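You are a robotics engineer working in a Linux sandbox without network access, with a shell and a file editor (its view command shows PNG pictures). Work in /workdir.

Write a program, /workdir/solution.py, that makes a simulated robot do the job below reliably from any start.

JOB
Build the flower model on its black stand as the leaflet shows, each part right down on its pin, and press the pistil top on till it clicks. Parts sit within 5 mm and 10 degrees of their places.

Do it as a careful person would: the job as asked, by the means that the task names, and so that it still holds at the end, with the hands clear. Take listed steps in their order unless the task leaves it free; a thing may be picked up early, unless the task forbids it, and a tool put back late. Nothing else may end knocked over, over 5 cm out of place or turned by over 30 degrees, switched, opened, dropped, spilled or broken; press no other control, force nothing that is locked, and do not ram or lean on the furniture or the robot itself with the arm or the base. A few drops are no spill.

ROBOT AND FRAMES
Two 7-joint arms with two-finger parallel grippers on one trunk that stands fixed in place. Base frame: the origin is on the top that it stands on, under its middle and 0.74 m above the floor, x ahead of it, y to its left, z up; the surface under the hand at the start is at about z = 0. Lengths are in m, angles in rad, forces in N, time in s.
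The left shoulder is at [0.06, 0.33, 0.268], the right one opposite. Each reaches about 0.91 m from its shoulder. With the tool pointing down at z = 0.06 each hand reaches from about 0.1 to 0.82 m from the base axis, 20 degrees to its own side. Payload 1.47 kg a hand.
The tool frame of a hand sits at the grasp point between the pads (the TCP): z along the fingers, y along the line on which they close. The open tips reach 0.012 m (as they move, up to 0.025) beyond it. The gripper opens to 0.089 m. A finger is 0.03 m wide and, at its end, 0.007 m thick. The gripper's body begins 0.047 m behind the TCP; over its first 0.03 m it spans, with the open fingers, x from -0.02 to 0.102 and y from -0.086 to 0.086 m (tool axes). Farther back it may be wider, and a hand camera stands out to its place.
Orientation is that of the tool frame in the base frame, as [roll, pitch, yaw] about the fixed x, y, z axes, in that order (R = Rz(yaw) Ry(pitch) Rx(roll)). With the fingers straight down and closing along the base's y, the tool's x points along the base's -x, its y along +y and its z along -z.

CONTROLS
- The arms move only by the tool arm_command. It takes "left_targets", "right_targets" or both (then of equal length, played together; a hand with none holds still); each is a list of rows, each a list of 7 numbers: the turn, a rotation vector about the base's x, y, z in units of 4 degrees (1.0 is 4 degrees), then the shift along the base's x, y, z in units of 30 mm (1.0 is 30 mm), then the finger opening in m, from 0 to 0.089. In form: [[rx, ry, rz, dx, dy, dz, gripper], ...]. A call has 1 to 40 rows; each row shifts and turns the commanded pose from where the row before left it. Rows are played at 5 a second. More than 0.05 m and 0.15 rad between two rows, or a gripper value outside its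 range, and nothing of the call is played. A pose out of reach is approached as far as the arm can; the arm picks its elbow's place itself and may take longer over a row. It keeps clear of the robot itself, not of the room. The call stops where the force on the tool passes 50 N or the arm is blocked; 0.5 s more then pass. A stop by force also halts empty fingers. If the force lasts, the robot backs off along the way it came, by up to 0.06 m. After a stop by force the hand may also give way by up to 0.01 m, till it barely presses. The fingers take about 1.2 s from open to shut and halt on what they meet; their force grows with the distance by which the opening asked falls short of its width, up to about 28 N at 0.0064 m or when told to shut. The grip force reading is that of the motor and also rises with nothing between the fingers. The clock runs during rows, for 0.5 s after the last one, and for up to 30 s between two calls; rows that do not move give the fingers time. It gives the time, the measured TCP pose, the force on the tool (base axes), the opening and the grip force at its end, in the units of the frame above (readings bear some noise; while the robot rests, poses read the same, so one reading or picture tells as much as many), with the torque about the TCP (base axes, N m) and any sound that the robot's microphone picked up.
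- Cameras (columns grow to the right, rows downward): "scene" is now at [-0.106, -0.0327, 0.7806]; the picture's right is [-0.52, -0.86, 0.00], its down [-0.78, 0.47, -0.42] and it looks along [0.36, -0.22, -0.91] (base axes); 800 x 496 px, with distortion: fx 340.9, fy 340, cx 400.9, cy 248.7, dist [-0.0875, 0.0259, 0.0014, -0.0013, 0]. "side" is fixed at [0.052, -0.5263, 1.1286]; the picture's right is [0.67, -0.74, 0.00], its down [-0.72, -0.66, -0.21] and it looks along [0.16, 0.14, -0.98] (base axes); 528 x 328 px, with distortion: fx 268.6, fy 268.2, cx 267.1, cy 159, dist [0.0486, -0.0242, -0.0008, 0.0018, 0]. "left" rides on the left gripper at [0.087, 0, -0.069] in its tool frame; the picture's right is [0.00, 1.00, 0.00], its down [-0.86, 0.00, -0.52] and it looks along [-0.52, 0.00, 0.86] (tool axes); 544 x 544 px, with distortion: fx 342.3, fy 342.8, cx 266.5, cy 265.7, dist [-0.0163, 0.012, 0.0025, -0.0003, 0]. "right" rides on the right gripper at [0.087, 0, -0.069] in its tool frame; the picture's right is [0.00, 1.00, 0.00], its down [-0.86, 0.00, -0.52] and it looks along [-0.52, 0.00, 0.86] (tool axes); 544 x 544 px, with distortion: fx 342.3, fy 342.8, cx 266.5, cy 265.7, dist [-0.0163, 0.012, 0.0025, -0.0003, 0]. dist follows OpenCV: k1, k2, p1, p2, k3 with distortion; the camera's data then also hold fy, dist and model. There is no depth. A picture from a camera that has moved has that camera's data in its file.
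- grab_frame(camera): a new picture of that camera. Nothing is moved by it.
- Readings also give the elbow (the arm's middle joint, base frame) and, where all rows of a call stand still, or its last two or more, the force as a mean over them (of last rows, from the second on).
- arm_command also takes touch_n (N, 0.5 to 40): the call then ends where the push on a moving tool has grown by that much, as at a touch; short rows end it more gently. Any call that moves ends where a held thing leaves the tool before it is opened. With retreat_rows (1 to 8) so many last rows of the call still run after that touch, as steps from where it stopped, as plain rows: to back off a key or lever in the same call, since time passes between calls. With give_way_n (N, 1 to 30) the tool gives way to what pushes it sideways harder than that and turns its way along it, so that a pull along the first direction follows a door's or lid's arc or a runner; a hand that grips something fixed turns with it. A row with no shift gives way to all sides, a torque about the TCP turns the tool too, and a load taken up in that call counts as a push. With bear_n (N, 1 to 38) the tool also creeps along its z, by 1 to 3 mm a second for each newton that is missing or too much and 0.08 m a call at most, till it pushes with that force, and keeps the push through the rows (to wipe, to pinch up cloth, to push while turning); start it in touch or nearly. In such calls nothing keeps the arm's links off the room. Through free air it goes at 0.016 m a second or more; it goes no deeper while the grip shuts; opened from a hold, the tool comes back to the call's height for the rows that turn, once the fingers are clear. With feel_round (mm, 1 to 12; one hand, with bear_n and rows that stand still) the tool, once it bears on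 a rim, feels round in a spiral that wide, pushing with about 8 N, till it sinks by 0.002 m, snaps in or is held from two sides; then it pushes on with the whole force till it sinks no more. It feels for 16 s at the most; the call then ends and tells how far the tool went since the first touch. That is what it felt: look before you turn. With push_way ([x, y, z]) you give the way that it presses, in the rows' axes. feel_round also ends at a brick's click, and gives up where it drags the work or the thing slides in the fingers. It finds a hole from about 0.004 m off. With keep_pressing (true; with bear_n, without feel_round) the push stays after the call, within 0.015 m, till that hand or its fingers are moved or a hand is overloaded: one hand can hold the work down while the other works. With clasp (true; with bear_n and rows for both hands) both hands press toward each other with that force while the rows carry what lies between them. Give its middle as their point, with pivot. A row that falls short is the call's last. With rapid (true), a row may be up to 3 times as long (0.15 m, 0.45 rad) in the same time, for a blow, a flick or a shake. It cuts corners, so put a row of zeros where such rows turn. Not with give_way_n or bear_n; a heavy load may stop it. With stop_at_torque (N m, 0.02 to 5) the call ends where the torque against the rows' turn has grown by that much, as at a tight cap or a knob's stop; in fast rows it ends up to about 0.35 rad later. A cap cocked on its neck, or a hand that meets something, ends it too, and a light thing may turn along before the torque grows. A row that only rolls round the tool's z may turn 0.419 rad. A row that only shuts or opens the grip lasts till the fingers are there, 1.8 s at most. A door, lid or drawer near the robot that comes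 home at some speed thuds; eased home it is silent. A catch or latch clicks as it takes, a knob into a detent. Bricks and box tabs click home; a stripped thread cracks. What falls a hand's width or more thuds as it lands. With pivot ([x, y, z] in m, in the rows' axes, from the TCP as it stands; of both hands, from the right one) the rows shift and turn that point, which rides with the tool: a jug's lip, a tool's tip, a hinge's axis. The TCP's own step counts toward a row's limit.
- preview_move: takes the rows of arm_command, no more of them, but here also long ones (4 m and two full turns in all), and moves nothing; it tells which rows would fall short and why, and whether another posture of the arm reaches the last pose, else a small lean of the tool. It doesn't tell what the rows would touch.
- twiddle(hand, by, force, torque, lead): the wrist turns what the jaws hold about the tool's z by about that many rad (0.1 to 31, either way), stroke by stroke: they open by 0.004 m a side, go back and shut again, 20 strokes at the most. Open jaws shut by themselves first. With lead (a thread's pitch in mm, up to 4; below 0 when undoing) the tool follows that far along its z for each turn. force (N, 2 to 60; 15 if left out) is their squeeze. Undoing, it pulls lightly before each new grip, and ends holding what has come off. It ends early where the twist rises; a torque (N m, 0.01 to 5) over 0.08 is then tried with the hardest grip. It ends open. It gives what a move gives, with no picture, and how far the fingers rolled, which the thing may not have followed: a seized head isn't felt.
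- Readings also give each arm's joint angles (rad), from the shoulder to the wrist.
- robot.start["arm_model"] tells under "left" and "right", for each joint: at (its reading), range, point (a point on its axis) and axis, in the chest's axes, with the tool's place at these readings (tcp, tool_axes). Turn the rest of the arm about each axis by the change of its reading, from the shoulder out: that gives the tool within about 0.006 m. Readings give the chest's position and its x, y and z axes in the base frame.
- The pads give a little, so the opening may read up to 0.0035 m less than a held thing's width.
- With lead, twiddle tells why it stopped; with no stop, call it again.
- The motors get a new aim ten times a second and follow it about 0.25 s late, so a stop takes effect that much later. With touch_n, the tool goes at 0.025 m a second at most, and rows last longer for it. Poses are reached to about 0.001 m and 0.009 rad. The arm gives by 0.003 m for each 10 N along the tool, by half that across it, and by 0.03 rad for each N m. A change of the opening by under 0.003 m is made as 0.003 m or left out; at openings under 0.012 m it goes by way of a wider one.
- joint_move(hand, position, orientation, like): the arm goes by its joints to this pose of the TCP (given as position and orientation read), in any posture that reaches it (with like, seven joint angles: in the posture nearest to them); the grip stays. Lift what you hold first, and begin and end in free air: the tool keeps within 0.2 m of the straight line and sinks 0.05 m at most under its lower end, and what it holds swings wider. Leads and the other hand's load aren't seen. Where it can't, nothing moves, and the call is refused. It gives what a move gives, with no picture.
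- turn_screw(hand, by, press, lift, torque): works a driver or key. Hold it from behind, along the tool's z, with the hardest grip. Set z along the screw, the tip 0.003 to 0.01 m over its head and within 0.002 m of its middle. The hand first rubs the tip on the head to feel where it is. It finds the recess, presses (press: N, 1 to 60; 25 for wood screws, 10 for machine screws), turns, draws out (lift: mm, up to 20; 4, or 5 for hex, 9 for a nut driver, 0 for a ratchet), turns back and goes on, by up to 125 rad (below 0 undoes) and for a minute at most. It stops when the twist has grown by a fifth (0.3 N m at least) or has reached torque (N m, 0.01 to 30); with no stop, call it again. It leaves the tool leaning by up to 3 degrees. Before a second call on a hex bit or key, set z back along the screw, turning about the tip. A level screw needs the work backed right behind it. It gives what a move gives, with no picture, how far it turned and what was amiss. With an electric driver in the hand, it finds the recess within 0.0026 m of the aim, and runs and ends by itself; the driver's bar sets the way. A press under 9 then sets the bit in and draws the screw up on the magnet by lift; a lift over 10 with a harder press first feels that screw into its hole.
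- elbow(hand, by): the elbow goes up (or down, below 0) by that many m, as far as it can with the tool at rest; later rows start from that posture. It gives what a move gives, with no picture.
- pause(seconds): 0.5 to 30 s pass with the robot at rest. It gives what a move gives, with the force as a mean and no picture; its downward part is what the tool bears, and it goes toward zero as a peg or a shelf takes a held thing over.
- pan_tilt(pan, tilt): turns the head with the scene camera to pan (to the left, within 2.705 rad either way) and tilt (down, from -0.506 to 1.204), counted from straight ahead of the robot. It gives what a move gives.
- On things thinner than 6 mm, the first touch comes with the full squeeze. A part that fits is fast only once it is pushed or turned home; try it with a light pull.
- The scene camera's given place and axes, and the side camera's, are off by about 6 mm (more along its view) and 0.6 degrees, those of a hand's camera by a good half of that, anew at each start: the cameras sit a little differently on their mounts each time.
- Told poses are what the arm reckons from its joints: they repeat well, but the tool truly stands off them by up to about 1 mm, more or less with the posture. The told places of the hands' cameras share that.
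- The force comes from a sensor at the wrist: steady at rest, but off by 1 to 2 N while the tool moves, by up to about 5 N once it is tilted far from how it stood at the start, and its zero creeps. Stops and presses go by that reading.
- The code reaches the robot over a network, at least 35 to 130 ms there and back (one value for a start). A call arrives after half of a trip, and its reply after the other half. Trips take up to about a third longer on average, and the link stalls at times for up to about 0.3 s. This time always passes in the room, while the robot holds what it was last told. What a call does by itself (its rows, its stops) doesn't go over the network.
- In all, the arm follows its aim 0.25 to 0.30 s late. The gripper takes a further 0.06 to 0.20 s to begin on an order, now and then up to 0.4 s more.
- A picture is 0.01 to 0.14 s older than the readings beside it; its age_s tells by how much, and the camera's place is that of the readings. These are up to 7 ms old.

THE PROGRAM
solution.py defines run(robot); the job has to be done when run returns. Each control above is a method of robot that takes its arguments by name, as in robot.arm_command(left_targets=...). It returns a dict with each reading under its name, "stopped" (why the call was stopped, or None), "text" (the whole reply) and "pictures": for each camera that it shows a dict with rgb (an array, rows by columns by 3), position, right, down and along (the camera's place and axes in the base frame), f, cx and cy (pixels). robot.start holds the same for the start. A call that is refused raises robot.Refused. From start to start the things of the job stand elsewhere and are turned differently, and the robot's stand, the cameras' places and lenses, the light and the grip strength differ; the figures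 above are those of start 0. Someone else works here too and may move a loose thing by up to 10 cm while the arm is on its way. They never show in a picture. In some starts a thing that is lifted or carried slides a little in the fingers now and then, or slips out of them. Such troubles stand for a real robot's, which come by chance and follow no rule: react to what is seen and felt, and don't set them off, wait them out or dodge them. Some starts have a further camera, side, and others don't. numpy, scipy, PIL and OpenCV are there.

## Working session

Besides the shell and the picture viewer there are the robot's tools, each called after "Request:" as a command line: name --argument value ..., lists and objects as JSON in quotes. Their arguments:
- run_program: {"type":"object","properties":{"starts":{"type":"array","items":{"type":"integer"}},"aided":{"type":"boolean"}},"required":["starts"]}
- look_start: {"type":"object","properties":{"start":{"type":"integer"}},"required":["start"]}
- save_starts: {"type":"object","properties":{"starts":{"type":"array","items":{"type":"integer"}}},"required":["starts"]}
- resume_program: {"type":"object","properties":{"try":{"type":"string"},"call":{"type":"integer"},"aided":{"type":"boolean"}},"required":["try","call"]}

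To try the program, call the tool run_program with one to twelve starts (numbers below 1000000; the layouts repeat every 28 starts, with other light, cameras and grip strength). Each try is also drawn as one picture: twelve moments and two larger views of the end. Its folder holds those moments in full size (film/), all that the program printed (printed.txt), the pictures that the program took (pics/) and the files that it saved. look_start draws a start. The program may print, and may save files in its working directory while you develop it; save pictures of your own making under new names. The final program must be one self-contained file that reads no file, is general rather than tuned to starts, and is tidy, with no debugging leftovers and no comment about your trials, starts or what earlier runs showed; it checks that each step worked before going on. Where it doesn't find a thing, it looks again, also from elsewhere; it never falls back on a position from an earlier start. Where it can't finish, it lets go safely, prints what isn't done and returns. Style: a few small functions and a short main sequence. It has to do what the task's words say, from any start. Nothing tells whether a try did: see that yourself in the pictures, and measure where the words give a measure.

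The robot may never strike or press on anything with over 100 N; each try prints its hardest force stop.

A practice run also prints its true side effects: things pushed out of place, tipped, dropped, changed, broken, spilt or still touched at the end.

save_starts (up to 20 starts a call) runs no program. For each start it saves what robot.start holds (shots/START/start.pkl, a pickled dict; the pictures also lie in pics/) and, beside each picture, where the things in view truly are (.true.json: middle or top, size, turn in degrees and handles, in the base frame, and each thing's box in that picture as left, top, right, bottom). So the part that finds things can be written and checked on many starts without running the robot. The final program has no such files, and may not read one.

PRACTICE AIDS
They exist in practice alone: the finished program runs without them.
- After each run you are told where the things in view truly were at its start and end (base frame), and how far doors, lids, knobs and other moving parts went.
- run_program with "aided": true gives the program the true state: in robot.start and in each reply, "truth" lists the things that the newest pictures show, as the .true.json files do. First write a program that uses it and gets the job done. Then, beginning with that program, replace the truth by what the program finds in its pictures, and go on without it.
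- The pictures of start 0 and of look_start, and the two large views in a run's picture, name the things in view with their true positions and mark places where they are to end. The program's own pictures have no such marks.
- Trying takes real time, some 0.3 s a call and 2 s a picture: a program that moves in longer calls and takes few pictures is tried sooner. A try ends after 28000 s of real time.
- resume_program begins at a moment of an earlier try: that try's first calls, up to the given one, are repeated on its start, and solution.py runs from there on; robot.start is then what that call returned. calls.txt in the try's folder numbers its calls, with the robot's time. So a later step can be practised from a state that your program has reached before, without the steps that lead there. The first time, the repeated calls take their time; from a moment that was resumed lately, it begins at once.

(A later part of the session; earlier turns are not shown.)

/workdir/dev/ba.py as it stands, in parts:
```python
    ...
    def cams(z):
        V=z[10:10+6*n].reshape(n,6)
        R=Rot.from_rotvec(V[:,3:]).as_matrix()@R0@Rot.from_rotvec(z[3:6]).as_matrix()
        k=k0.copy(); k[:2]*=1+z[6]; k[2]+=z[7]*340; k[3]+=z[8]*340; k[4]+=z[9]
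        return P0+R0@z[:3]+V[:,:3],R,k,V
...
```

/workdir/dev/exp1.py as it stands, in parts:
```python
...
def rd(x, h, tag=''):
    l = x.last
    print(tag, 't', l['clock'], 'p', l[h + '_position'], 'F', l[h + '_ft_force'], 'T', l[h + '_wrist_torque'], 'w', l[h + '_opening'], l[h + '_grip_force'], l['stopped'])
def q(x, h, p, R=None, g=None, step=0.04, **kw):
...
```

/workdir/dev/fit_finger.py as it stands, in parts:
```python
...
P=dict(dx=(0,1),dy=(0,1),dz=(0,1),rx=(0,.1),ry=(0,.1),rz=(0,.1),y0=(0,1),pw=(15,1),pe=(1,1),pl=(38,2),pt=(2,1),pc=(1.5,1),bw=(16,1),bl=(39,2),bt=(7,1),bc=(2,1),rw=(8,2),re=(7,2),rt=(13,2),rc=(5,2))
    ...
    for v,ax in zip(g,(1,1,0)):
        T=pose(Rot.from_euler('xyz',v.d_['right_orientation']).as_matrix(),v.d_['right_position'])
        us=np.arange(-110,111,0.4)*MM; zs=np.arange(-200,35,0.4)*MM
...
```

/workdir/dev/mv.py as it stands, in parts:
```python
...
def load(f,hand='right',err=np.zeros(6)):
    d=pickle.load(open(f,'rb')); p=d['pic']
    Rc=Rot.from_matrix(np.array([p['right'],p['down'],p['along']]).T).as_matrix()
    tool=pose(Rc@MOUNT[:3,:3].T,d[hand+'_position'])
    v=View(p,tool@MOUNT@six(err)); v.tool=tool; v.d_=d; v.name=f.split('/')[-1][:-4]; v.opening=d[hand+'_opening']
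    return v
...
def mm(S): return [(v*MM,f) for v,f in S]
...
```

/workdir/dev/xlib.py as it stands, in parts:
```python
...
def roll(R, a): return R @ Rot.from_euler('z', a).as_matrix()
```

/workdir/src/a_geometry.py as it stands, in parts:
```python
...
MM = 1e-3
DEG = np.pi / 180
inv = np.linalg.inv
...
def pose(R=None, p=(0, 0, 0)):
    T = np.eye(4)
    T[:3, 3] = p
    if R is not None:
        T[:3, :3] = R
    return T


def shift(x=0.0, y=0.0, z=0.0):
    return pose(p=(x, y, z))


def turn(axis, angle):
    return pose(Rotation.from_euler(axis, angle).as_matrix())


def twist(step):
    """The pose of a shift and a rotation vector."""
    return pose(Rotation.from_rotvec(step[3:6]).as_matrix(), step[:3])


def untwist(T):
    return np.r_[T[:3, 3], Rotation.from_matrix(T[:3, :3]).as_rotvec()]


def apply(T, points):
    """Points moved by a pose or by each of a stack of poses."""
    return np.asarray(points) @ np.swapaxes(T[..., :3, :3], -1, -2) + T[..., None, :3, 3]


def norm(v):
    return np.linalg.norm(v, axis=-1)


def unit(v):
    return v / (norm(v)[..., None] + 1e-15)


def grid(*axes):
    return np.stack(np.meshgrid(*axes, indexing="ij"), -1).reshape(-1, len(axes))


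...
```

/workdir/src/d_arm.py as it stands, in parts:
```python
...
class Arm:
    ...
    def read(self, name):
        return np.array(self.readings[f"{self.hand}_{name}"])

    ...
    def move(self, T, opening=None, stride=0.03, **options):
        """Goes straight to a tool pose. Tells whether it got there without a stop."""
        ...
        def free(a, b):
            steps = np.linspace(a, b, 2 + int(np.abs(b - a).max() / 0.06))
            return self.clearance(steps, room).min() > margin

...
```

View /workdir/my/a.png

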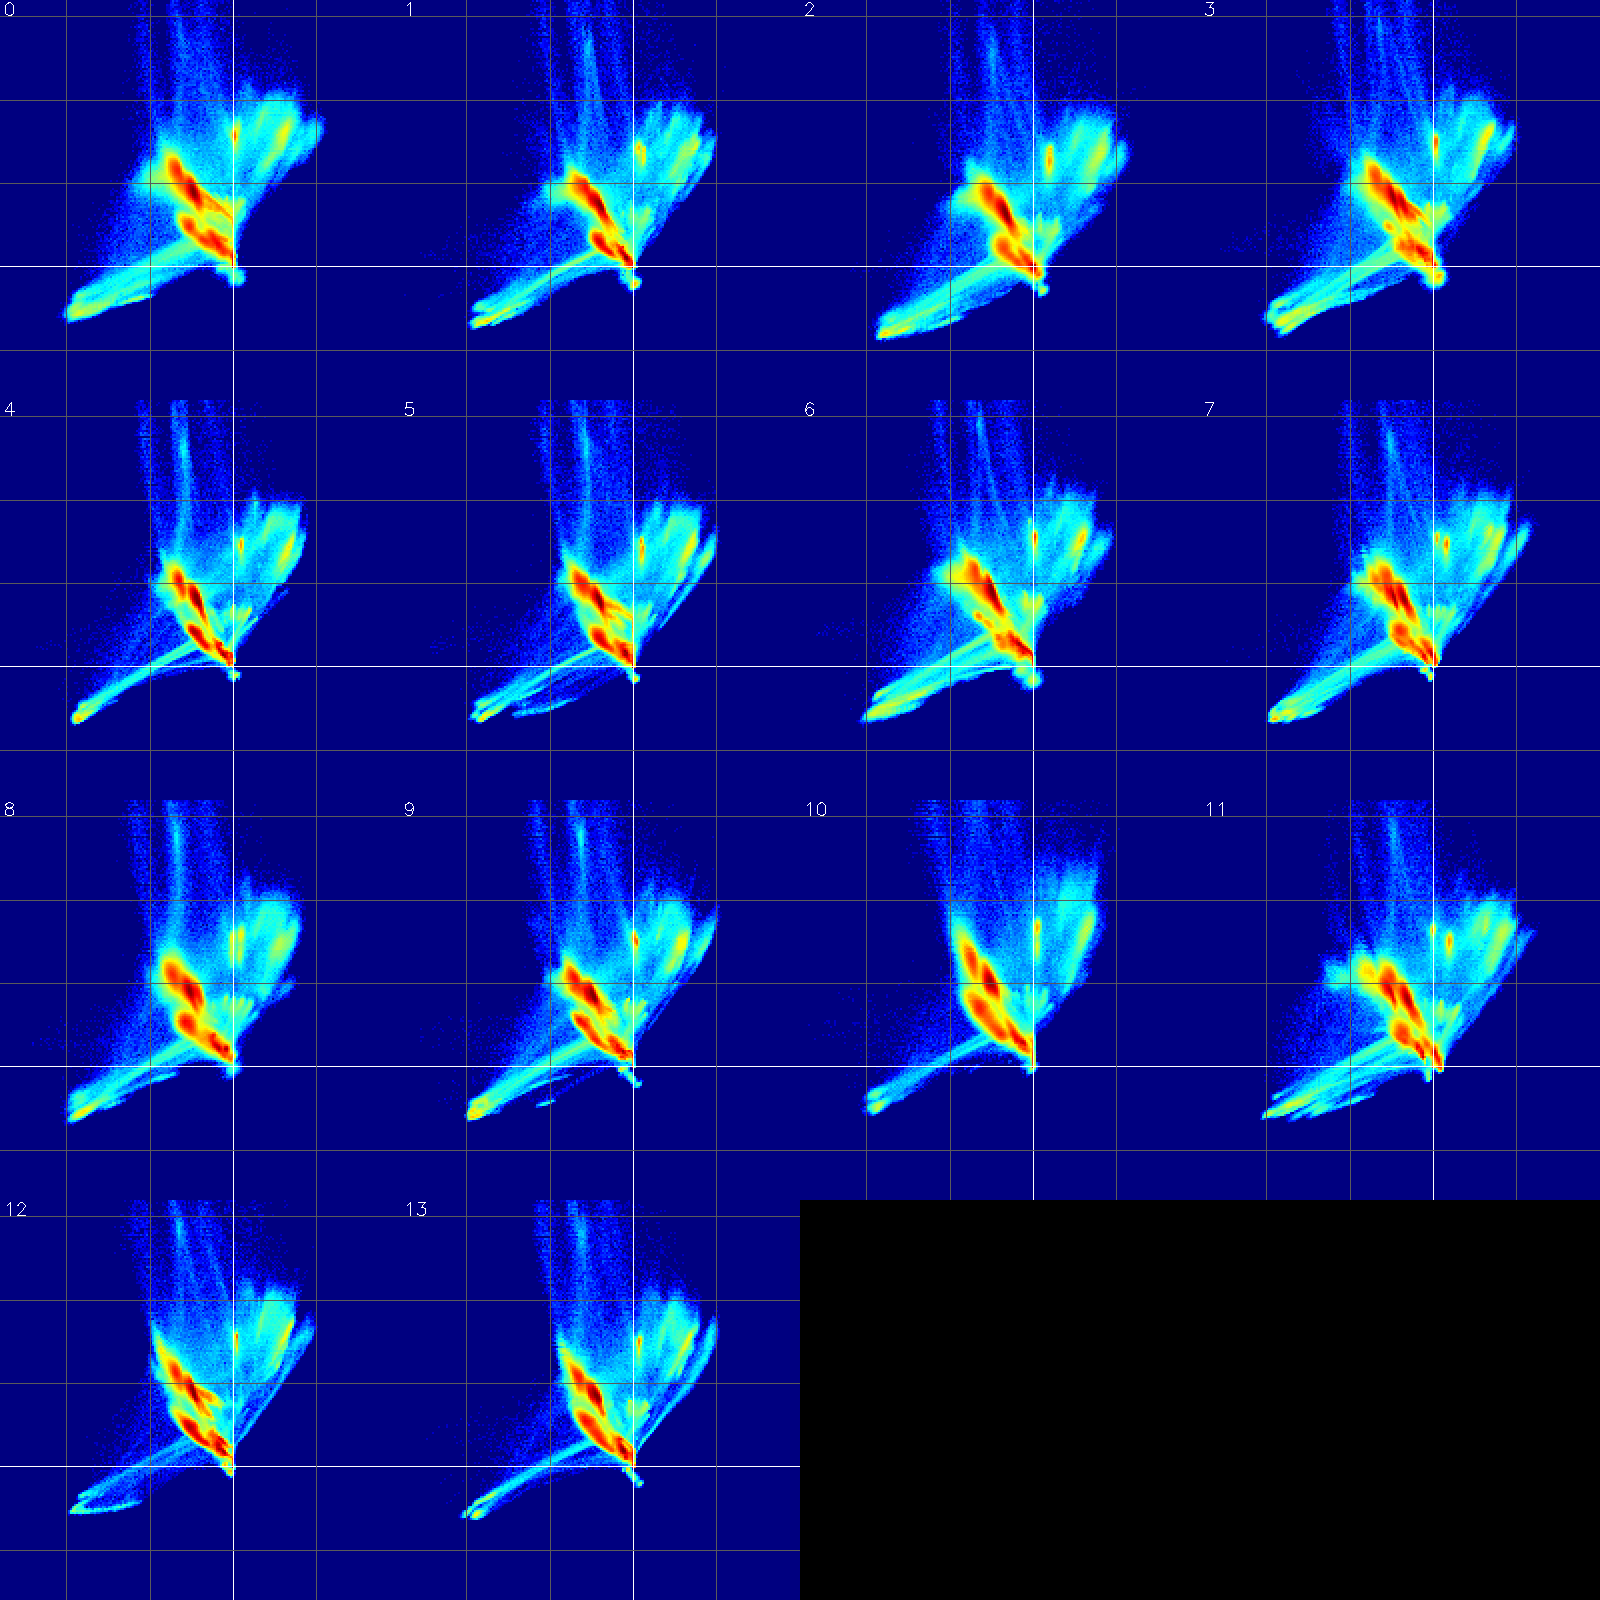

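```bash
cd /workdir; cat dev/fit_finger.py | head -24; cat > src/b_shapes.py <<'E'


# ---------------------------------------------------------------- shapes

def loft(rings):
    """A closed solid (vertices, triangles) through rings of points given in mm."""
    rings = np.array(rings, float) * MM
    count, n = rings.shape[:2]
    a, i = np.arange((count - 1) * n), np.arange(n)
    b, j, top = a - a % n + (a + 1) % n, (i + 1) % n, (count - 1) * n
    return (np.vstack([*rings, rings[0].mean(0), rings[-1].mean(0)]),
            np.vstack([np.c_[a, b, b + n], np.c_[a, b + n, a + n], np.c_[j, i, np.full(n, count * n)],
                       np.c_[i + top, j + top, np.full(n, count * n + 1)]]))


def lathe(profile, n=20):
    a = np.arange(n) * 2 * np.pi / n
    return loft([np.c_[r * np.cos(a), r * np.sin(a), np.full(n, z)] for r, z in profile])


def block(*levels):
    """A stack of rectangles, each as x from, x to, y from, y to, z."""
    return loft([[(x1, y1, z), (x0, y1, z), (x0, y0, z), (x1, y0, z)] for x0, x1, y0, y1, z in levels])


def box(length, width, height):
    return block(*[(-length / 2, length / 2, -width / 2, width / 2, z) for z in (0, height)])


def blade(rows, thickness=1.75):
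    """A leaf-like sheet; rows hold x, z, half width and how far the rims curl up."""
    curve, along = CubicSpline(np.linspace(0, 1, len(rows)), rows), np.linspace(0, 1, 13)
    across = np.array([-1, -0.6, 0, 0.6, 1, 1, 0.6, 0, -0.6, -1])
    rings = []
    for (x, z, width, curl), slope in zip(curve(along), curve(along, 1)):
        lift = np.repeat([-0.5, 0.5], 5) * thickness + curl * across ** 2
        dx, dz = unit(slope[:2])
        rings.append(np.c_[x - dz * lift, max(width, 0.2) * across, z + dx * lift])
    return loft(rings)


def placed(T, solid):
    return apply(T, solid[0]), solid[1]


class Shape:
    """A mesh with its edges and with points spread over its surface."""

    def __init__(self, solids, spacing=0.002):
        first = np.cumsum([0] + [len(vertices) for vertices, _ in solids])
        self.vertices = np.vstack([vertices for vertices, _ in solids])
        self.faces = np.vstack([faces + offset for (_, faces), offset in zip(solids, first)])
        self.triangles = corners = self.vertices[self.faces]
        normals = np.cross(corners[:, 1] - corners[:, 0], corners[:, 2] - corners[:, 0])
        self.normals, self.area = unit(normals), norm(normals).sum() / 2
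        sides = np.sort(self.faces[:, [0, 1, 1, 2, 2, 0]].reshape(-1, 2), axis=1)
        order = np.lexsort(sides.T)
        self.edges, self.neighbours = sides[order[::2]], (order // 3).reshape(-1, 2)
        self.creases = self.normals[self.neighbours].prod(1).sum(1) < 0.6
        self.centre = (self.vertices.min(0) + self.vertices.max(0)) / 2
        self.radius = norm(self.vertices - self.centre).max()
        random, count = np.random.default_rng(0), int(6 * self.area / spacing ** 2)
        face = random.choice(len(corners), count, p=norm(normals) / (2 * self.area))
        points = (corners[face] * random.dirichlet([1, 1, 1], count)[..., None]).sum(1)
        self.samples, self.sample_normals = points[:400], self.normals[face[:400]]
        points = np.vstack([self.vertices, points])
        self.points = points[np.unique((points // spacing).astype(int), axis=0, return_index=True)[1]]


def tip_reach(opening):
    """How far the fingertips stand beyond the TCP."""
    return np.sqrt(0.055 ** 2 - (opening / 2 - 0.009) ** 2) - 0.030


def fingers(opening):
    layers = [(14.6, 0, 2.08, -38, -1.05, 1.8), (15.9, 2.08, 7, -41, 0, 2.3), (7.7, 7, 14, -45, -6.55, 4.6)]
    solids = [block((-x, x, y0, y1, z0), (-x, x, y0, y1, z1 - bevel), (bevel - x, x - bevel, y0, y1, z1))
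              for x, y0, y1, z0, z1, bevel in layers]
    return Shape([placed(turn("z", side) @ shift(0, opening / 2, tip_reach(opening)), solid)
                  for solid in solids for side in (0, np.pi)], 0.02)


def spokes(radius, height, angles):
    return [turn("z", angle * DEG) @ shift(radius * MM, 0, height * MM) for angle in angles]


FLAT_PIN = block((-4.4, 4.4, -1.45, 1.45, 0), (-4.4, 4.4, -1.45, 1.45, 13), (-3.2, 3.2, -0.6, 0.6, 16.5))
ROUND_PIN = lathe([(1.8, 0), (1.8, 10.2), (0.8, 12.7)], 8)
SEATS = {"leaf": spokes(88.2, 18.6, (128, 232)), "sepal": spokes(61.1, 71.3, range(36, 360, 72)),
         "cup": spokes(0, 78.8, [0]), "core": spokes(0, 81.8, [0]), "pistil": spokes(0, 93.2, [0]),
         "stamen": spokes(31, 78.8, range(36, 360, 72)), "petal": spokes(49, 78.8, range(0, 360, 72))}
SHAPES = {
    "stand": Shape([lathe([(100, 0), (100, 15.8), (97.2, 18.6)], 60), lathe([(8, 18.6), (8, 64.5)], 8),
                    lathe([(65, 64.3), (71.2, 68), (70.5, 71.3)], 60), lathe([(40.5, 71.3), (40.5, 78.8)], 40),
                    lathe([(2.35, 78.8), (2.35, 113.3), (1, 115.8)], 8)]
                   + [placed(T, box(20, 15, 7.5)) for T in spokes(47.5, 71.3, range(0, 360, 72))]
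                   + [placed(T, FLAT_PIN) for T in SEATS["leaf"] + SEATS["sepal"] + SEATS["petal"]]
                   + [placed(T, ROUND_PIN) for T in SEATS["stamen"]], 0.0025),
    "leaf": Shape([box(15.4, 12.3, 21.1), blade([
        (6.9, 20.4, 3.8, 0.4), (16.8, 26.0, 12.8, 0.7), (27.5, 30.5, 19.1, 1.7), (39.0, 33.7, 22.3, 2.4),
        (51.0, 35.1, 22.1, 2.5), (63.2, 34.3, 18.3, 1.8), (75.7, 31.3, 11.6, 1.1), (88.0, 26.5, 1.6, 0.6)])]),
    "sepal": Shape([box(15.5, 12.3, 21.3), blade([
        (7.0, 20.5, 4.1, 0.7), (13.8, 25.0, 9.4, 1.0), (21.5, 28.0, 12.1, 2.0), (30.0, 29.1, 12.3, 2.9),
        (38.8, 28.1, 10.3, 3.1), (47.5, 25.4, 7.2, 2.4), (56.0, 21.6, 3.8, 1.2), (63.8, 17.5, 0.5, 0)])]),
    "petal": Shape([box(15.8, 12.5, 23.2), blade([
        (8.2, 21.7, 7.4, 1.1), (18.9, 26.2, 19.7, 1.3), (30.7, 31.4, 29.2, 1.4), (43.0, 37.0, 36.0, 1.3),
        (55.7, 42.5, 39.2, 1.2), (68.5, 47.4, 37.8, 1.3), (81.0, 50.6, 30.0, 1.9), (91.2, 51.6, 13.8, 2.9)])]),
    "cup": Shape([lathe([(14.9, 0), (16.5, 14.4), (13, 14.4), (13, 3)], 24)]),
    "core": Shape([lathe([(8.5, 0), (9.5, 3), (9.5, 21), (8.5, 24.2)])]),
    "pistil": Shape([lathe([(16.5, 0), (15.3, 5.5), (11.9, 13.5), (9.3, 15), (8.7, 18.5), (5.2, 23.3), (3.9, 31.3),
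                            (3.6, 55.9), (9.1, 61.1), (9.5, 67.6), (6.9, 73.9)])]),
    "stamen": Shape([lathe([(5.8, 0), (5.9, 14), (3.1, 20.4), (2.7, 43), (6.2, 46.3), (6.9, 48.6), (7.4, 57.4),
                            (6.3, 62.2), (3, 64)], 16)])}
BLADED = ("leaf", "sepal", "petal")


class Thing:
    """Something of a known shape at a pose."""

    def __init__(self, kind, T):
        self.kind, self.T, self.shape = kind, T, SHAPES[kind]

    @property
    def centre(self):
        return apply(self.T, [self.shape.centre])[0]

    @property
    def points(self):
        return apply(self.T, self.shape.points)
E
cat > src/c_vision.py <<'E'


# ---------------------------------------------------------------- cameras

WIDE = 0.0888
MOUNT = shift(0.0867, 0, -0.0692) @ turn("y", -31.109 * DEG) @ turn("z", np.pi / 2)


def ramp(value, low, high):
    return np.clip((value - low) / (high - low), 0, 1)


def chroma(rgb):
    """Green over red and blue over green, as logarithms."""
    return np.diff(np.log(rgb.astype(np.float32) + 10), axis=-1)


def sample(image, pixels):
    """An image read between its pixels."""
    flat = np.resize(pixels.astype(np.float32), (pixels.size // 2048 + 1, 1024, 2))
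    values = cv2.remap(image, flat, None, cv2.INTER_LINEAR, borderMode=cv2.BORDER_REPLICATE)
    return values.reshape(-1, *image.shape[2:])[:pixels.size // 2].reshape(pixels.shape[:-1] + image.shape[2:])


def hidden(points, triangles):
    """Which points lie behind one of the triangles; all in the camera's frame."""
    triangles = triangles[(triangles[:, :, 2] > 0.005).all(1)]
    rays, corners = points[:, :2] / points[:, 2:], triangles[:, :, :2] / triangles[:, :, 2:]
    normals = np.cross(triangles[:, 1] - triangles[:, 0], triangles[:, 2] - triangles[:, 0])
    depth = (normals * triangles[:, 0]).sum(1)
    matter = (depth < -1e-16) & ((corners.max(1) > rays.min(0, initial=9))
                                 & (corners.min(1) < rays.max(0, initial=-9))).all(1)
    triangles, normals, depth = triangles[matter], normals[matter], depth[matter]
    walls = np.cross(triangles, np.roll(triangles, -1, 1)).astype(np.float32)
    i, j = np.nonzero((points.astype(np.float32) @ walls.transpose(1, 2, 0) < 0).all(0))
    behind = (1 - depth[j] / (points[i] * normals[j]).sum(1)) * points[i, 2] > 0.0006
    return np.bincount(i[behind], minlength=len(points)) > 0


class Camera:
    """A hand camera's own traits: its place on the tool and the colour in which it sees the table."""

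    def __init__(self):
        self.mount, self.wood = MOUNT, np.array([-0.23, -0.43])

    def calibrate(self, views):
        """Finds both from pictures of the table that show the open fingers."""
        pixels = np.vstack([view.rgb[::4, ::4].reshape(-1, 3) for view in views])
        tint = chroma(pixels[(pixels[:, 0] > 120) & (pixels[:, 0] < 250)])
        self.wood = np.median(tint[(tint[:, 0] < -0.05) & (tint[:, 1] < -0.22)], axis=0)
        self.mount = MOUNT
        light = np.clip(np.percentile([view.rgb[..., 0] for view in views], 70, axis=0), 60, 130)
        light = cv2.GaussianBlur(light.astype(np.float32), (0, 0), 1.5)
        points, _, normals = (each[::2] for each in views[0].finger_outline())
        steps = np.arange(-12, 13) * MM
        offsets = grid(steps, steps, 2 * steps)
        pixels = views[0].pixels(points - offsets[:, None])
        contrast = sample(light, pixels + 4 * normals) - sample(light, pixels - 4 * normals)
        self.mount = MOUNT @ pose(p=offsets[contrast.mean(1).argmax()])
        for reach in (6, 5, 4, 3, 2, 1.5, 1.5):
            rows = []
            for view in views:
                points, pixels, normals = view.finger_outline()
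                gaps, weights = view.edges(pixels, normals, reach)
                weights *= sample(view.rgb, pixels + (3 + reach) * normals)[:, 0] > 110
                slope = view.slope(points, normals)
                rows.append(np.c_[-slope, -np.cross(points, slope), np.ones(len(gaps)), gaps, weights / len(views)])
            prior = np.diag(0.2 / np.array([0.005] * 3 + [0.01] * 3 + [1]) ** 2)
            step = solve(np.vstack(rows), reach, prior, np.r_[untwist(inv(MOUNT) @ self.mount), 0])
            self.mount = self.mount @ twist(step)
        for view in views:
            view.prepare()


class View:
    """One picture of a hand camera."""

    def __init__(self, camera, picture, position, opening):
        self.camera, self.rgb, self.dist = camera, picture["rgb"], picture["dist"]
        self.focal, self.middle = np.array([picture["f"], picture["fy"]]), np.array([picture["cx"], picture["cy"]])
        axes = Rotation.from_matrix(np.transpose([picture[name] for name in ("right", "down", "along")]))
        self.tool, self.fingers = pose(axes.as_matrix() @ MOUNT[:3, :3].T, position), fingers(opening)
        rgb = self.rgb.astype(np.float32) + 12
        total = rgb.sum(2, keepdims=True)
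        self.features = cv2.GaussianBlur(np.dstack([np.sqrt(total / 400), 4 * np.diff(rgb) / total]), (0, 0), 0.6)
        self.prepare()

    def prepare(self):
        """Rates each pixel's colour and marks the pixels that the hand doesn't cover."""
        rgb = cv2.GaussianBlur(self.rgb, (0, 0), 0.7)
        a, b = np.moveaxis(chroma(rgb) - self.camera.wood.astype(np.float32), -1, 0)
        lean = a - b * float(self.camera.wood[0] / self.camera.wood[1])
        pale = ramp(b, 0.06, 0.18) * ramp(rgb[..., 0], 70, 110)
        self.colours = {"green": ramp(lean, 0.08, 0.25) * ramp(a, 0.05, 0.15), "pink": ramp(-lean, 0.2, 0.5),
                        "yellow": ramp(-b, 0.25, 0.45) * ramp(a, 0.2, 0.1), "pale": pale}
        self.colours = {name: value.astype(np.float32) for name, value in self.colours.items()}
        self.free = np.ones(rgb.shape[:2], np.uint8)
        for corners in self.pixels(apply(inv(self.camera.mount), self.fingers.triangles)):
            cv2.fillConvexPoly(self.free, corners.round().astype(np.int32), 0)
        self.between = self.free.copy()
        links = block((-16, 16, 18, 95, -62), (-16, 16, 18, 95, -38))
        for solid in (links, placed(turn("z", np.pi), links), block((-22, 30, -53, 53, -60), (-22, 30, -53, 53, -46))):
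            corners = self.pixels(apply(inv(self.camera.mount), solid[0]))
            cv2.fillConvexPoly(self.free, cv2.convexHull(corners.round().astype(np.int32)), 0)
        self.free = cv2.erode(self.free, np.ones((5, 5), np.uint8), borderValue=0)

    @property
    def T(self):
        return self.tool @ self.camera.mount

    def pixels(self, points):
        """Where points of the camera's frame lie in the picture."""
        x, y = np.moveaxis(points[..., :2] / np.maximum(points[..., 2:], 0.005), -1, 0)
        k1, k2, p1, p2 = self.dist[:4]
        r = np.minimum(x * x + y * y, 2)
        k = 1 + k1 * r + k2 * r * r + 2 * p1 * y + 2 * p2 * x
        return np.stack([x * k + p2 * r, y * k + p1 * r], -1) * self.focal + self.middle

    def project(self, points):
        return self.pixels(apply(inv(self.T), points))

    def slope(self, points, normals):
        """How fast pixels move along their normals as the points move."""
        along = normals * self.focal / points[:, 2:]
        return np.c_[along, -(along * points[:, :2]).sum(1) / points[:, 2]]

    def outline(self, shape, T, cover=np.zeros((0, 3, 3)), creases=True):
        """Points on the visible edges of a shape (camera frame), their pixels and outward normals."""
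        local = inv(self.T) @ T
        vertices = apply(local, shape.vertices)
        facing = ((shape.normals * (inv(local)[:3, 3] - shape.triangles[:, 0])).sum(1) > 0)[shape.neighbours]
        drawn = (facing[:, 0] != facing[:, 1]) | (creases & shape.creases & facing[:, 0])
        drawn &= (vertices[shape.edges, 2] > 0.02).all(1)
        ends = vertices[shape.edges[drawn]]
        way = np.diff(self.pixels(ends), axis=1)[:, 0]
        length = np.r_[0, np.cumsum(np.minimum(norm(way), 600))]
        at = np.arange(1, length[-1], max(2.5, length[-1] / 600))
        k = np.searchsorted(length, at) - 1
        points = ends[k, 0] + ((at - length[k]) / np.diff(length)[k])[:, None] * (ends[k, 1] - ends[k, 0])
        pixels, normals = self.pixels(points), unit(way[k, ::-1] * (1, -1))
        outward = shape.normals[shape.neighbours[drawn][k]].sum(1) @ local[:3, :3].T
        normals *= np.where((self.slope(points, normals) * outward).sum(1) < 0, -1, 1)[:, None]
        seen = ((pixels > 4) & (pixels < np.array(self.rgb.shape[1::-1]) - 5)).all(1)
        beside = points + np.c_[0.3 * normals * points[:, 2:] / self.focal, np.zeros(len(k))]
        seen[seen] = ~hidden(beside[seen], np.vstack([vertices[shape.faces], cover]))
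        return points[seen], pixels[seen], normals[seen]

    def finger_outline(self):
        self.prepare() if False else None
        points, pixels, normals = self.outline(self.fingers, self.tool, creases=False)
        beside = points + np.c_[2 * normals * points[:, 2:] / self.focal, np.zeros(len(points))]
        outer = ~hidden(10 * beside, apply(inv(self.camera.mount), self.fingers.triangles))
        outer &= apply(self.camera.mount, points)[:, 2] > self.fingers.vertices[:, 2].max() - 0.036
        return points[outer], pixels[outer], normals[outer]

    def edges(self, pixels, normals, reach):
        """How far along each normal the likeliest edge lies, and how clear it is."""
        steps = np.arange(-reach - 1.5, reach + 1.6, 0.5)
        line = pixels[:, None] + normals[:, None] * steps[:, None]
        sideways = normals[:, None, ::-1] * (1, -1)
        profile = sample(self.features, np.array([line - sideways, line, line + sideways])).mean(0)
        strength, steps = norm(profile[:, 3:] - profile[:, :-3]) / 1.5, steps[1:-2] + 0.25
        peaks = (strength[:, 1:-1] >= strength[:, :-2]) & (strength[:, 1:-1] > strength[:, 2:])
        worth = peaks * np.sqrt(strength[:, 1:-1]) * np.exp(-0.5 * (steps[1:-1] / (0.8 * reach)) ** 2)
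        k = worth.argmax(1) + 1
        before, best, after = (strength[np.arange(len(k)), k + d] for d in (-1, 0, 1))
        gaps = steps[k] + 0.25 * np.clip((before - after) / (before - 2 * best + after - 1e-9), -1, 1)
        return gaps, np.minimum(best / 0.06, 1) ** 2 * peaks.any(1)


def solve(rows, reach, prior, offset):
    """A robust least-squares step; rows hold slopes, gap and weight."""
    slopes, gaps, weights = rows[:, :-2], rows[:, -2], rows[:, -1]
    step = np.zeros(slopes.shape[1])
    for _ in range(6):
        w = weights / (1 + ((gaps - slopes @ step) / max(0.4, reach / 4)) ** 2)
        step = np.linalg.solve(slopes.T @ (slopes * w[:, None]) + prior, slopes.T @ (w * gaps) - prior @ offset)
    return step
E
sed -i '/self.prepare() if False else None/d' src/c_vision.py
cat > dev/lib.py <<'E'
"""loads src/*.py into this module + helpers for offline work"""
import glob,pickle,json,time,sys,os
for _f in sorted(glob.glob('/workdir/src/[a-z]_*.py')): exec(compile(open(_f).read(),_f,'exec'))
np.set_printoptions(suppress=True,precision=2,linewidth=160)
def loadview(f,cams,hand=None):
    d=pickle.load(open(f,'rb')); h=hand or d.get('hand','right')
    v=View(cams[h],d['pic'],d[h+'_position'],d[h+'_opening']); v.name=f.split('/')[-1][:-4]; v.hand=h; v.d=d; return v
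def survey(s):
    d=glob.glob(f'/workdir/runs/01[01]_start{s}')[0]; cams={'left':Camera(),'right':Camera()}
    c=f'/workdir/my/cal{s}.pkl'
    if os.path.exists(c):
        for h,(m,w) in pickle.load(open(c,'rb')).items(): cams[h].mount,cams[h].wood=m,w
    views=[loadview(f,cams) for f in sorted(glob.glob(d+'/survey_*.pkl'))]
    if not os.path.exists(c):
        for h in cams: cams[h].calibrate([v for v in views if v.hand==h])
        pickle.dump({h:(k.mount,k.wood) for h,k in cams.items()},open(c,'wb'))
    return views,cams
def mosaic(views,z=0.01,res=0.001,xr=(-0.05,0.68),yr=(-1.0,0.7),nearest=False):
    xs=np.arange(xr[1],xr[0],-res); ys=np.arange(yr[1],yr[0],-res); P=grid(xs,ys,[z]); st=[];ds=[]
    for v in views:
        uv=v.project(P); ok=sample(v.free,uv)>0
        c=sample(v.rgb,uv).astype(np.float32); c[~ok]=np.nan; st.append(c.astype(np.float16)); ds.append(np.where(ok,norm(P[:,:2]-v.T[:2,3]),9))
    if nearest: m=np.array(st)[np.argmin(ds,0),np.arange(len(P))]
    else:
        import warnings; warnings.simplefilter('ignore'); m=np.nanmean(np.array(st,np.float32),0)
    return np.nan_to_num(m).reshape(len(xs),len(ys),3).astype(np.uint8)[...,::-1].copy()
def sheet(ims,cols,out):
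    H=max(i.shape[0] for i in ims);W=max(i.shape[1] for i in ims); rows=(len(ims)+cols-1)//cols
    m=np.zeros((rows*H,cols*W,3),np.uint8)
    for k,i in enumerate(ims): m[k//cols*H:k//cols*H+i.shape[0],k%cols*W:k%cols*W+i.shape[1]]=i
    cv2.imwrite(out,m)
def crop(v,p,r,size=240,pts=(),label=None):
    X=apply(inv(v.T),[p]); uv=v.pixels(X)[0]; R=r/X[0,2]*342
    M=np.array([[-2*R/size,0,uv[0]+R],[0,-2*R/size,uv[1]+R]])
    im=cv2.warpAffine(v.rgb[:,:,::-1].copy(),M,(size,size),flags=cv2.INTER_CUBIC|cv2.WARP_INVERSE_MAP).copy()
    for k,q in enumerate(pts):
        for a in (uv+R-q)*size/(2*R): cv2.circle(im,tuple((a*16).round().astype(int)),12,[(255,255,0),(255,0,255),(0,0,255)][k%3],-1,cv2.LINE_AA,4)
    cv2.putText(im,label or getattr(v,'name',''),(3,12),0,0.42,(255,0,0),1); return im
def truth(s):
    return json.load(open(f'/workdir/shots/{s}/pics/000_scene.true.json'))
E
cat > dev/t4.py <<'E'
from lib import *
ims=[]
for s in range(14):
    t=time.time(); views,cams=survey(s)
    for h,c in cams.items(): e=untwist(inv(MOUNT)@c.mount); print(s,h,e[:3]/MM,e[3:]/DEG,c.wood,end='  ')
    print(round(time.time()-t,1))
    if s<6: ims.append(mosaic(views,res=0.0018,nearest=True))
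sheet(ims,2,'my/a.png')
E
python dev/t4.py; ls shots/0/pics
```

```text
import sys,glob; sys.path.insert(0,'/workdir/dev')
from mv import *
P=dict(dx=(0,1),dy=(0,1),dz=(0,1),rx=(0,.1),ry=(0,.1),rz=(0,.1),y0=(0,1),pw=(15,1),pe=(1,1),pl=(38,2),pt=(2,1),pc=(1.5,1),bw=(16,1),bl=(39,2),bt=(7,1),bc=(2,1),rw=(8,2),re=(7,2),rt=(13,2),rc=(5,2))
names=list(P)
def reach(w): return 55*np.sqrt(1-((w/2-9)/55)**2)-30
def plate(hw,z0,z1,c,y0,y1):
    o=[(hw,z1-c),(hw-c,z1),(c-hw,z1),(-hw,z1-c),(-hw,z0+c),(c-hw,z0),(hw-c,z0),(hw,z0+c)][::-1]
    return loft([[(x,y,z) for x,z in o] for y in(y0,y1)])
def build(z):
    g=type('G',(),dict(zip(names,z)))
    S=[plate(g.pw,-g.pl,-g.pe,g.pc,g.y0,g.pt),plate(g.bw,-g.bl,0,g.bc,g.pt,g.bt),plate(g.rw,-45,-g.re,g.rc,g.bt,g.rt)]
    return [(v*MM,f) for v,f in S]
def place(z,v):
    w=v.opening/MM
    return v.tool@six(np.r_[z[:3]*MM,np.radians(z[3:6])])@v.M@pose(p=np.array([0,w/2,reach(w)])*MM)
if __name__=='__main__':
    views=[]
    for f in sorted(glob.glob('runs/005_start12/own_*.pkl'))[1:]:
        for M in(np.eye(4),turn('z',np.pi)):
            v=load(f,err=ERR12);v.M=M;views.append(v)
    z0=np.array([P[n][0] for n in names],float); sig=[P[n][1] for n in names]
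    def keep(m,c,v):
        X=m.V[m.E[c['e'],0]]*(1-c['t'][:,None])+m.V[m.E[c['e'],1]]*c['t'][:,None]
        o=c['uv']+c['n']*5; o=np.clip(o.round().astype(int),0,543)
0 left [-0.93  2.5   0.15] [0.47 0.26 0.02] [-0.24 -0.45]  0 right [1.15 4.77 3.17] [0.29 0.05 0.29] [-0.26 -0.47]  1.2
1 left [-3.15  2.64  0.34] [ 0.35  0.13 -0.26] [-0.23 -0.39]  1 right [ 0.82  4.93 -2.6 ] [0.75 0.17 0.09] [-0.2  -0.38]  1.1
2 left [4.77 0.29 3.04] [ 0.42 -0.4   0.22] [-0.17 -0.33]  2 right [ 1.87  3.49 -0.28] [ 0.76 -0.2   0.05] [-0.18 -0.33]  1.1
3 left [ 0.86  1.44 -2.11] [0.15 0.18 0.21] [-0.19 -0.38]  3 right [ 0.11  2.49 -0.18] [ 0.45 -0.4  -0.13] [-0.25 -0.44]  1.1
4 left [2.35 2.12 2.95] [0.62 0.2  0.07] [-0.22 -0.41]  4 right [-0.06  2.41  0.11] [0.14 0.03 0.  ] [-0.23 -0.41]  1.2
5 left [-3.43  2.65 -0.93] [ 0.34 -0.11 -0.09] [-0.22 -0.42]  5 right [-2.65  3.47  2.16] [ 0.46  0.24 -0.04] [-0.22 -0.42]  1.1
6 left [-4.73  0.83  1.69] [0.32 0.57 0.05] [-0.25 -0.44]  6 right [-2.12  4.04 -3.46] [ 0.16  0.09 -0.29] [-0.26 -0.47]  1.2
7 left [ 0.65  2.51 -3.07] [0.46 0.43 0.4 ] [-0.25 -0.43]  7 right [ 3.66  0.2  11.18] [0.36 0.13 0.18] [-0.18 -0.42]  1.1
8 left [ 0.88  0.96 -5.09] [ 0.4   0.08 -0.36] [-0.23 -0.45]  8 right [-1.64  4.07  3.51] [0.11 0.27 0.19] [-0.27 -0.47]  1.1
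9 left [2.5  1.45 5.5 ] [ 0.54 -0.61  0.24] [-0.27 -0.44]  9 right [0.77 3.67 3.89] [ 0.31  0.23 -0.01] [-0.26 -0.43]  1.1
10 left [ 1.04  3.63 -2.89] [ 0.3   0.38 -0.22] [-0.25 -0.49]  10 right [ 2.04  3.42 -0.48] [-0.04 -0.7  -0.19] [-0.27 -0.52]  1.1
11 left [-1.38  3.   -6.36] [-0.03  0.13  0.02] [-0.26 -0.46]  11 right [0.73 1.55 1.31] [ 0.2   0.31 -0.22] [-0.16 -0.41]  1.1
12 left [ 0.49 -1.43  1.38] [ 0.36  0.46 -0.58] [-0.25 -0.47]  12 right [-0.34 -0.9  -0.6 ] [ 0.31  0.31 -0.53] [-0.25 -0.45]  1.1
13 left [ 0.56  3.16 -4.55] [ 0.53  0.37 -0.25] [-0.24 -0.43]  13 right [-0.63  0.63 -4.2 ] [ 0.11  0.13 -0.05] [-0.23 -0.44]  1.1
000_left.json
000_left.png
000_left.true.json
000_right.json
000_right.png
000_right.true.json
000_scene.json
000_scene.png
000_scene.true.json
000_side.json
000_side.png
000_side.true.json
```

View /workdir/my/a.png

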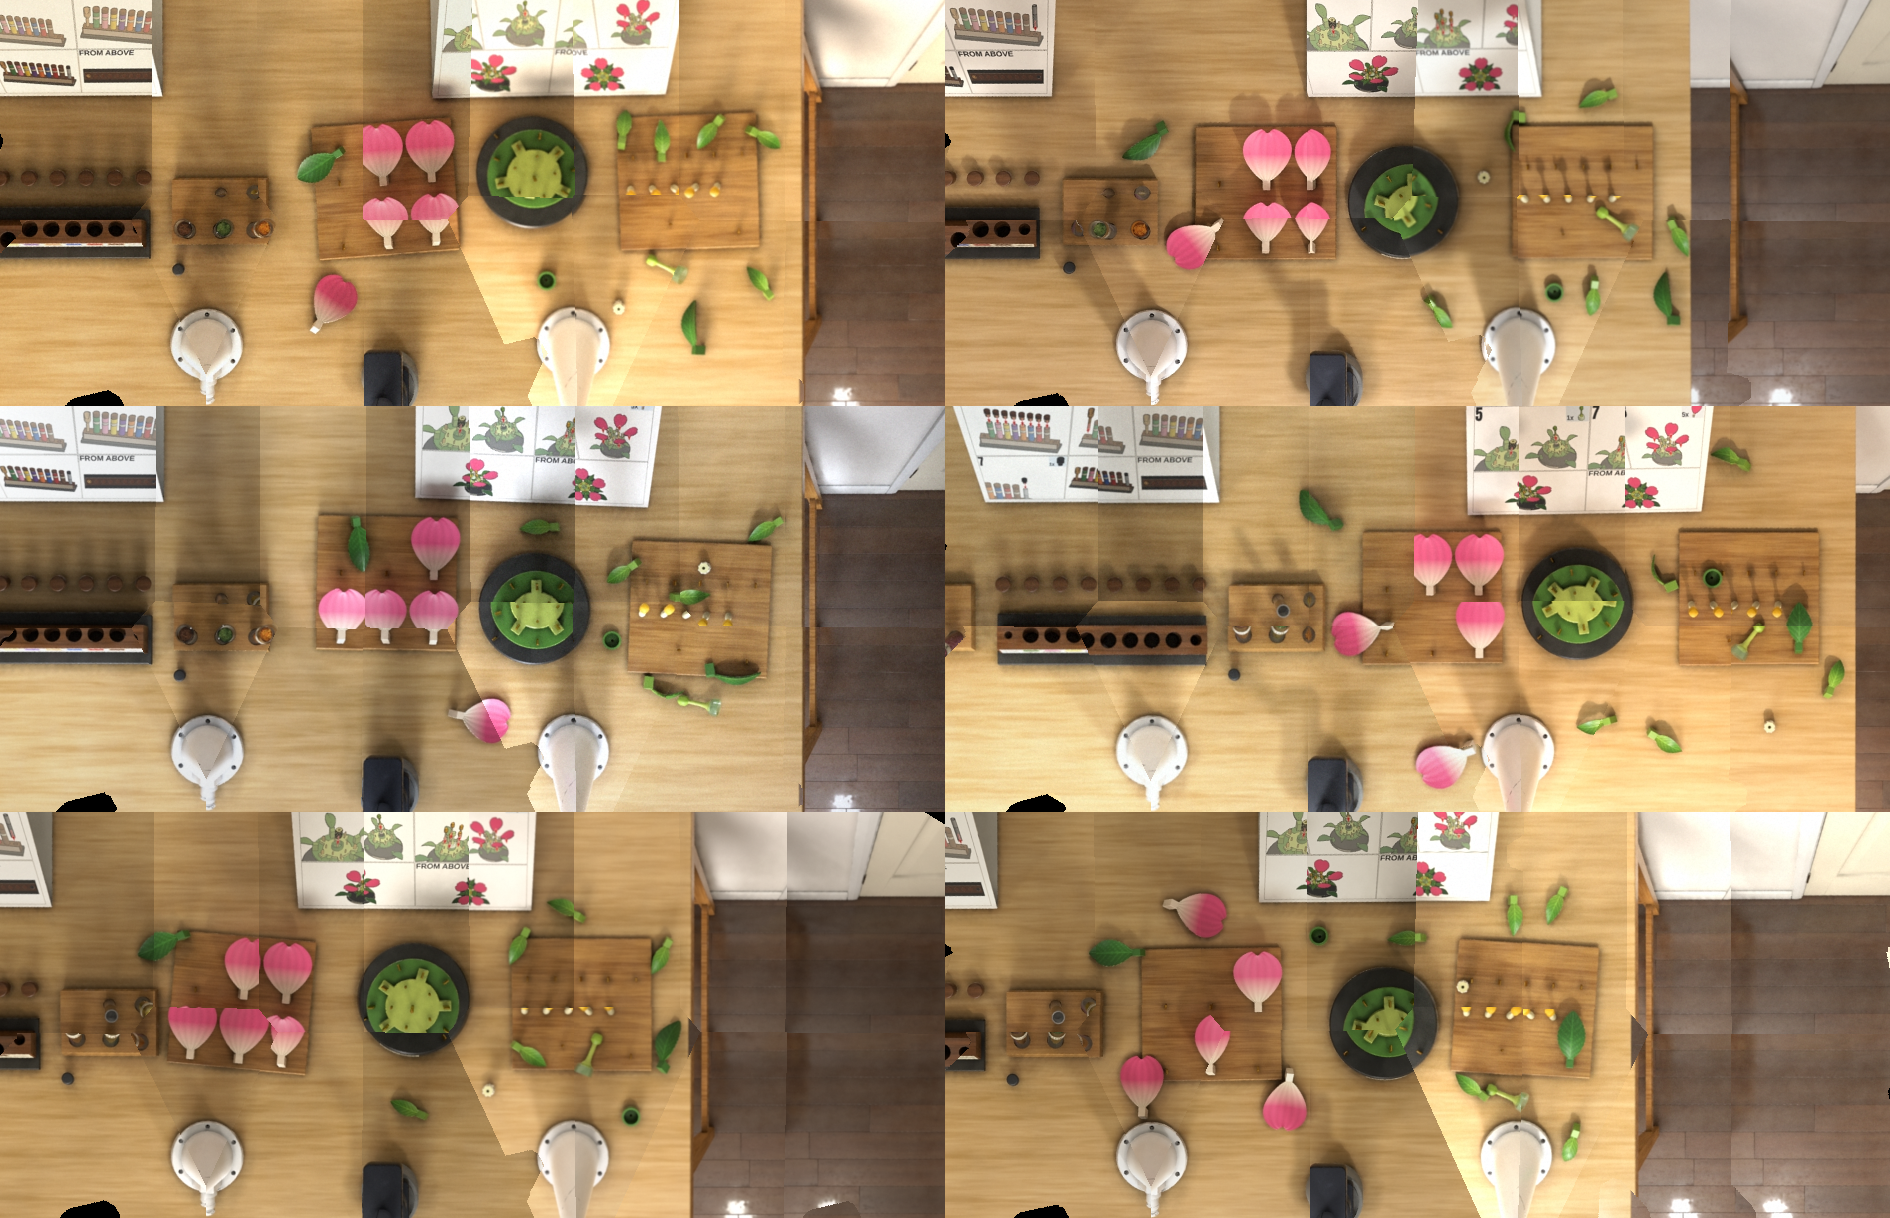

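```bash
cd /workdir; python - <<'E'
import re
s=open('src/c_vision.py').read()
a=s.index("        self.free = np.ones(rgb.shape[:2], np.uint8)"); b=s.index("    @property\n    def T(self):")
s=s[:a]+'''        self.hand = apply(inv(self.camera.mount), np.vstack([self.fingers.triangles, self.body.triangles]))
        self.free = np.ones(rgb.shape[:2], np.uint8)
        for corners in self.pixels(self.hand):
            cv2.fillConvexPoly(self.free, corners.round().astype(np.int32), 0)
        self.free = cv2.erode(self.free, np.ones((5, 5), np.uint8), borderValue=0).astype(np.float32)

'''+s[b:]
s=s.replace('''        self.tool, self.fingers = pose(axes.as_matrix() @ MOUNT[:3, :3].T, position), fingers(opening)
''','''        self.tool = pose(axes.as_matrix() @ MOUNT[:3, :3].T, position)
        self.fingers, self.body = gripper(opening)
''')
s=s.replace('''"yellow": ramp(-b, 0.25, 0.45) * ramp(a, 0.2, 0.1), "pale": pale}''','''"yellow": ramp(-b, 0.25, 0.45) * ramp(a, 0.2, 0.1), "pale": pale,
                        "dark": ramp(rgb[..., 0], 100, 70) * ramp(b, 0.1, 0.2)}''')
s+='''

def best_views(views, point, count=5):
    """The views that show a point from nearest."""
    local = [apply(inv(view.T), [point]) for view in views]
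    ring = grid([-0.02, 0, 0.02], [-0.02, 0, 0.02], [0])
    worth = [sample(view.free, view.pixels(p + ring)).mean() ** 2 / norm(p[0]) for view, p in zip(views, local)]
    return [views[i] for i in np.argsort(worth)[::-1][:count] if worth[i] > 0.4]


class Sight:
    """Some views together with what may hide a thing in them."""

    def __init__(self, views, others=()):
        self.views = views
        triangles = [apply(thing.T, thing.shape.triangles) for thing in others]
        self.covers = [np.vstack([view.hand] + [apply(inv(view.T), each) for each in triangles]) for view in views]

    def rows(self, shape, T, reach):
        """How each edge point asks a shape to move about its centre."""
        rows = [np.zeros((0, 8))]
        for view, cover in zip(self.views, self.covers):
            points, pixels, normals = view.outline(shape, T, cover)
            slope = view.slope(points, normals) @ view.T[:3, :3].T
            lever = apply(view.T, points) - apply(T, [shape.centre])
            rows.append(np.c_[slope, np.cross(lever, slope), np.transpose(view.edges(pixels, normals, reach))])
        return np.vstack(rows)

    def fit(self, shape, T, reaches=(5, 3, 2, 1.5), spread=(0.01,) * 3 + (0.3,) * 3):
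        """Fits a shape's edges to the pictures. `spread` is how far it may well stand off T."""
        prior, offset = np.diag(1 / np.square(spread)), np.zeros(6)
        for reach in reaches:
            step = solve(self.rows(shape, T, reach), reach, prior, offset)
            centre = pose(p=apply(T, [shape.centre])[0])
            T, offset = centre @ twist(step) @ inv(centre) @ T, offset + step
        return T

    def support(self, shape, T):
        """The share of a shape's visible edges that the pictures bear out, and their number."""
        rows = self.rows(shape, T, 2)
        return (rows[:, -1] * np.exp(-(rows[:, -2] / 0.9) ** 2)).sum() / (len(rows) + 10), len(rows)
'''
open('src/c_vision.py','w').write(s)
s=open('src/b_shapes.py').read()
a=s.index("def fingers(opening)"); b=s.index("def spokes")
s=s[:a]+'''def gripper(opening):
    """The fingers, and what a hand's camera sees of the rest of the hand."""
    layers = [(14.6, 0, 2.08, -38, -1.05, 1.8), (15.9, 2.08, 7, -41, 0, 2.3), (7.7, 7, 14, -45, -6.55, 4.6)]
    finger = [block((-x, x, y0, y1, z0), (-x, x, y0, y1, z1 - bevel), (bevel - x, x - bevel, y0, y1, z1))
              for x, y0, y1, z0, z1, bevel in layers]
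    links = block((-16, 16, -2, 55, -75), (-16, 16, 1, 30, -38))
    sides = [turn("z", side) @ shift(0, opening / 2, tip_reach(opening)) for side in (0, np.pi)]
    return (Shape([placed(T, solid) for solid in finger for T in sides], 0.02),
            Shape([placed(T, links) for T in sides] + [block((-22, 30, -53, 53, -60), (-22, 30, -53, 53, -46))], 0.02))


'''+s[b:]
open('src/b_shapes.py','w').write(s)
E
cat > dev/t4.py <<'E'
from lib import *
print(json.dumps(truth(0))[:900])
for s in range(14):
    views,cams=survey(s)
    st=[t for t in truth(s)['things'] if 'stand' in t['name']] if isinstance(truth(s),dict) else [t for t in truth(s) if 'stand' in t['name']]
    print(st); break
E
python dev/t4.py
```

```text
{"time_s": 0.0, "things": [{"name": "flower model stand", "centre": [0.367, -0.257, 0.058], "size": [0.2, 0.2, 0.116], "yaw": 82.0, "tilt": 0, "foot_top_z": [0.0, 0.116], "box": [345, 158, 419, 229]}, {"name": "model leaf", "centre": [0.383, 0.127, 0.014], "size": [0.096, 0.047, 0.04], "yaw": 123.0, "tilt": 25, "foot_top_z": [-0.024, 0.053], "box": [232, 238, 259, 275]}, {"name": "model leaf", "centre": [0.094, -0.551, 0.009], "size": [0.096, 0.047, 0.04], "yaw": -3.0, "tilt": 49, "foot_top_z": [-0.033, 0.051], "box": [527, 210, 549, 237]}, {"name": "narrow sepal", "centre": [0.449, -0.421, 0.016], "size": [0.072, 0.025, 0.034], "yaw": -7.0, "tilt": 27, "foot_top_z": [-0.015, 0.047], "box": [412, 142, 425, 159]}, {"name": "model petal", "centre": [0.131, 0.109, 0.005], "size": [0.1, 0.078, 0.055], "yaw": -33.0, "tilt": 32, "foot_top_z": [-0.044, 0.055], "box": [276, 317, 312, 368]}, {"na
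[{'name': 'flower model stand', 'centre': [0.367, -0.257, 0.058], 'size': [0.2, 0.2, 0.116], 'yaw': 82.0, 'tilt': 0, 'foot_top_z': [0.0, 0.116], 'box': [345, 158, 419, 229]}]
```

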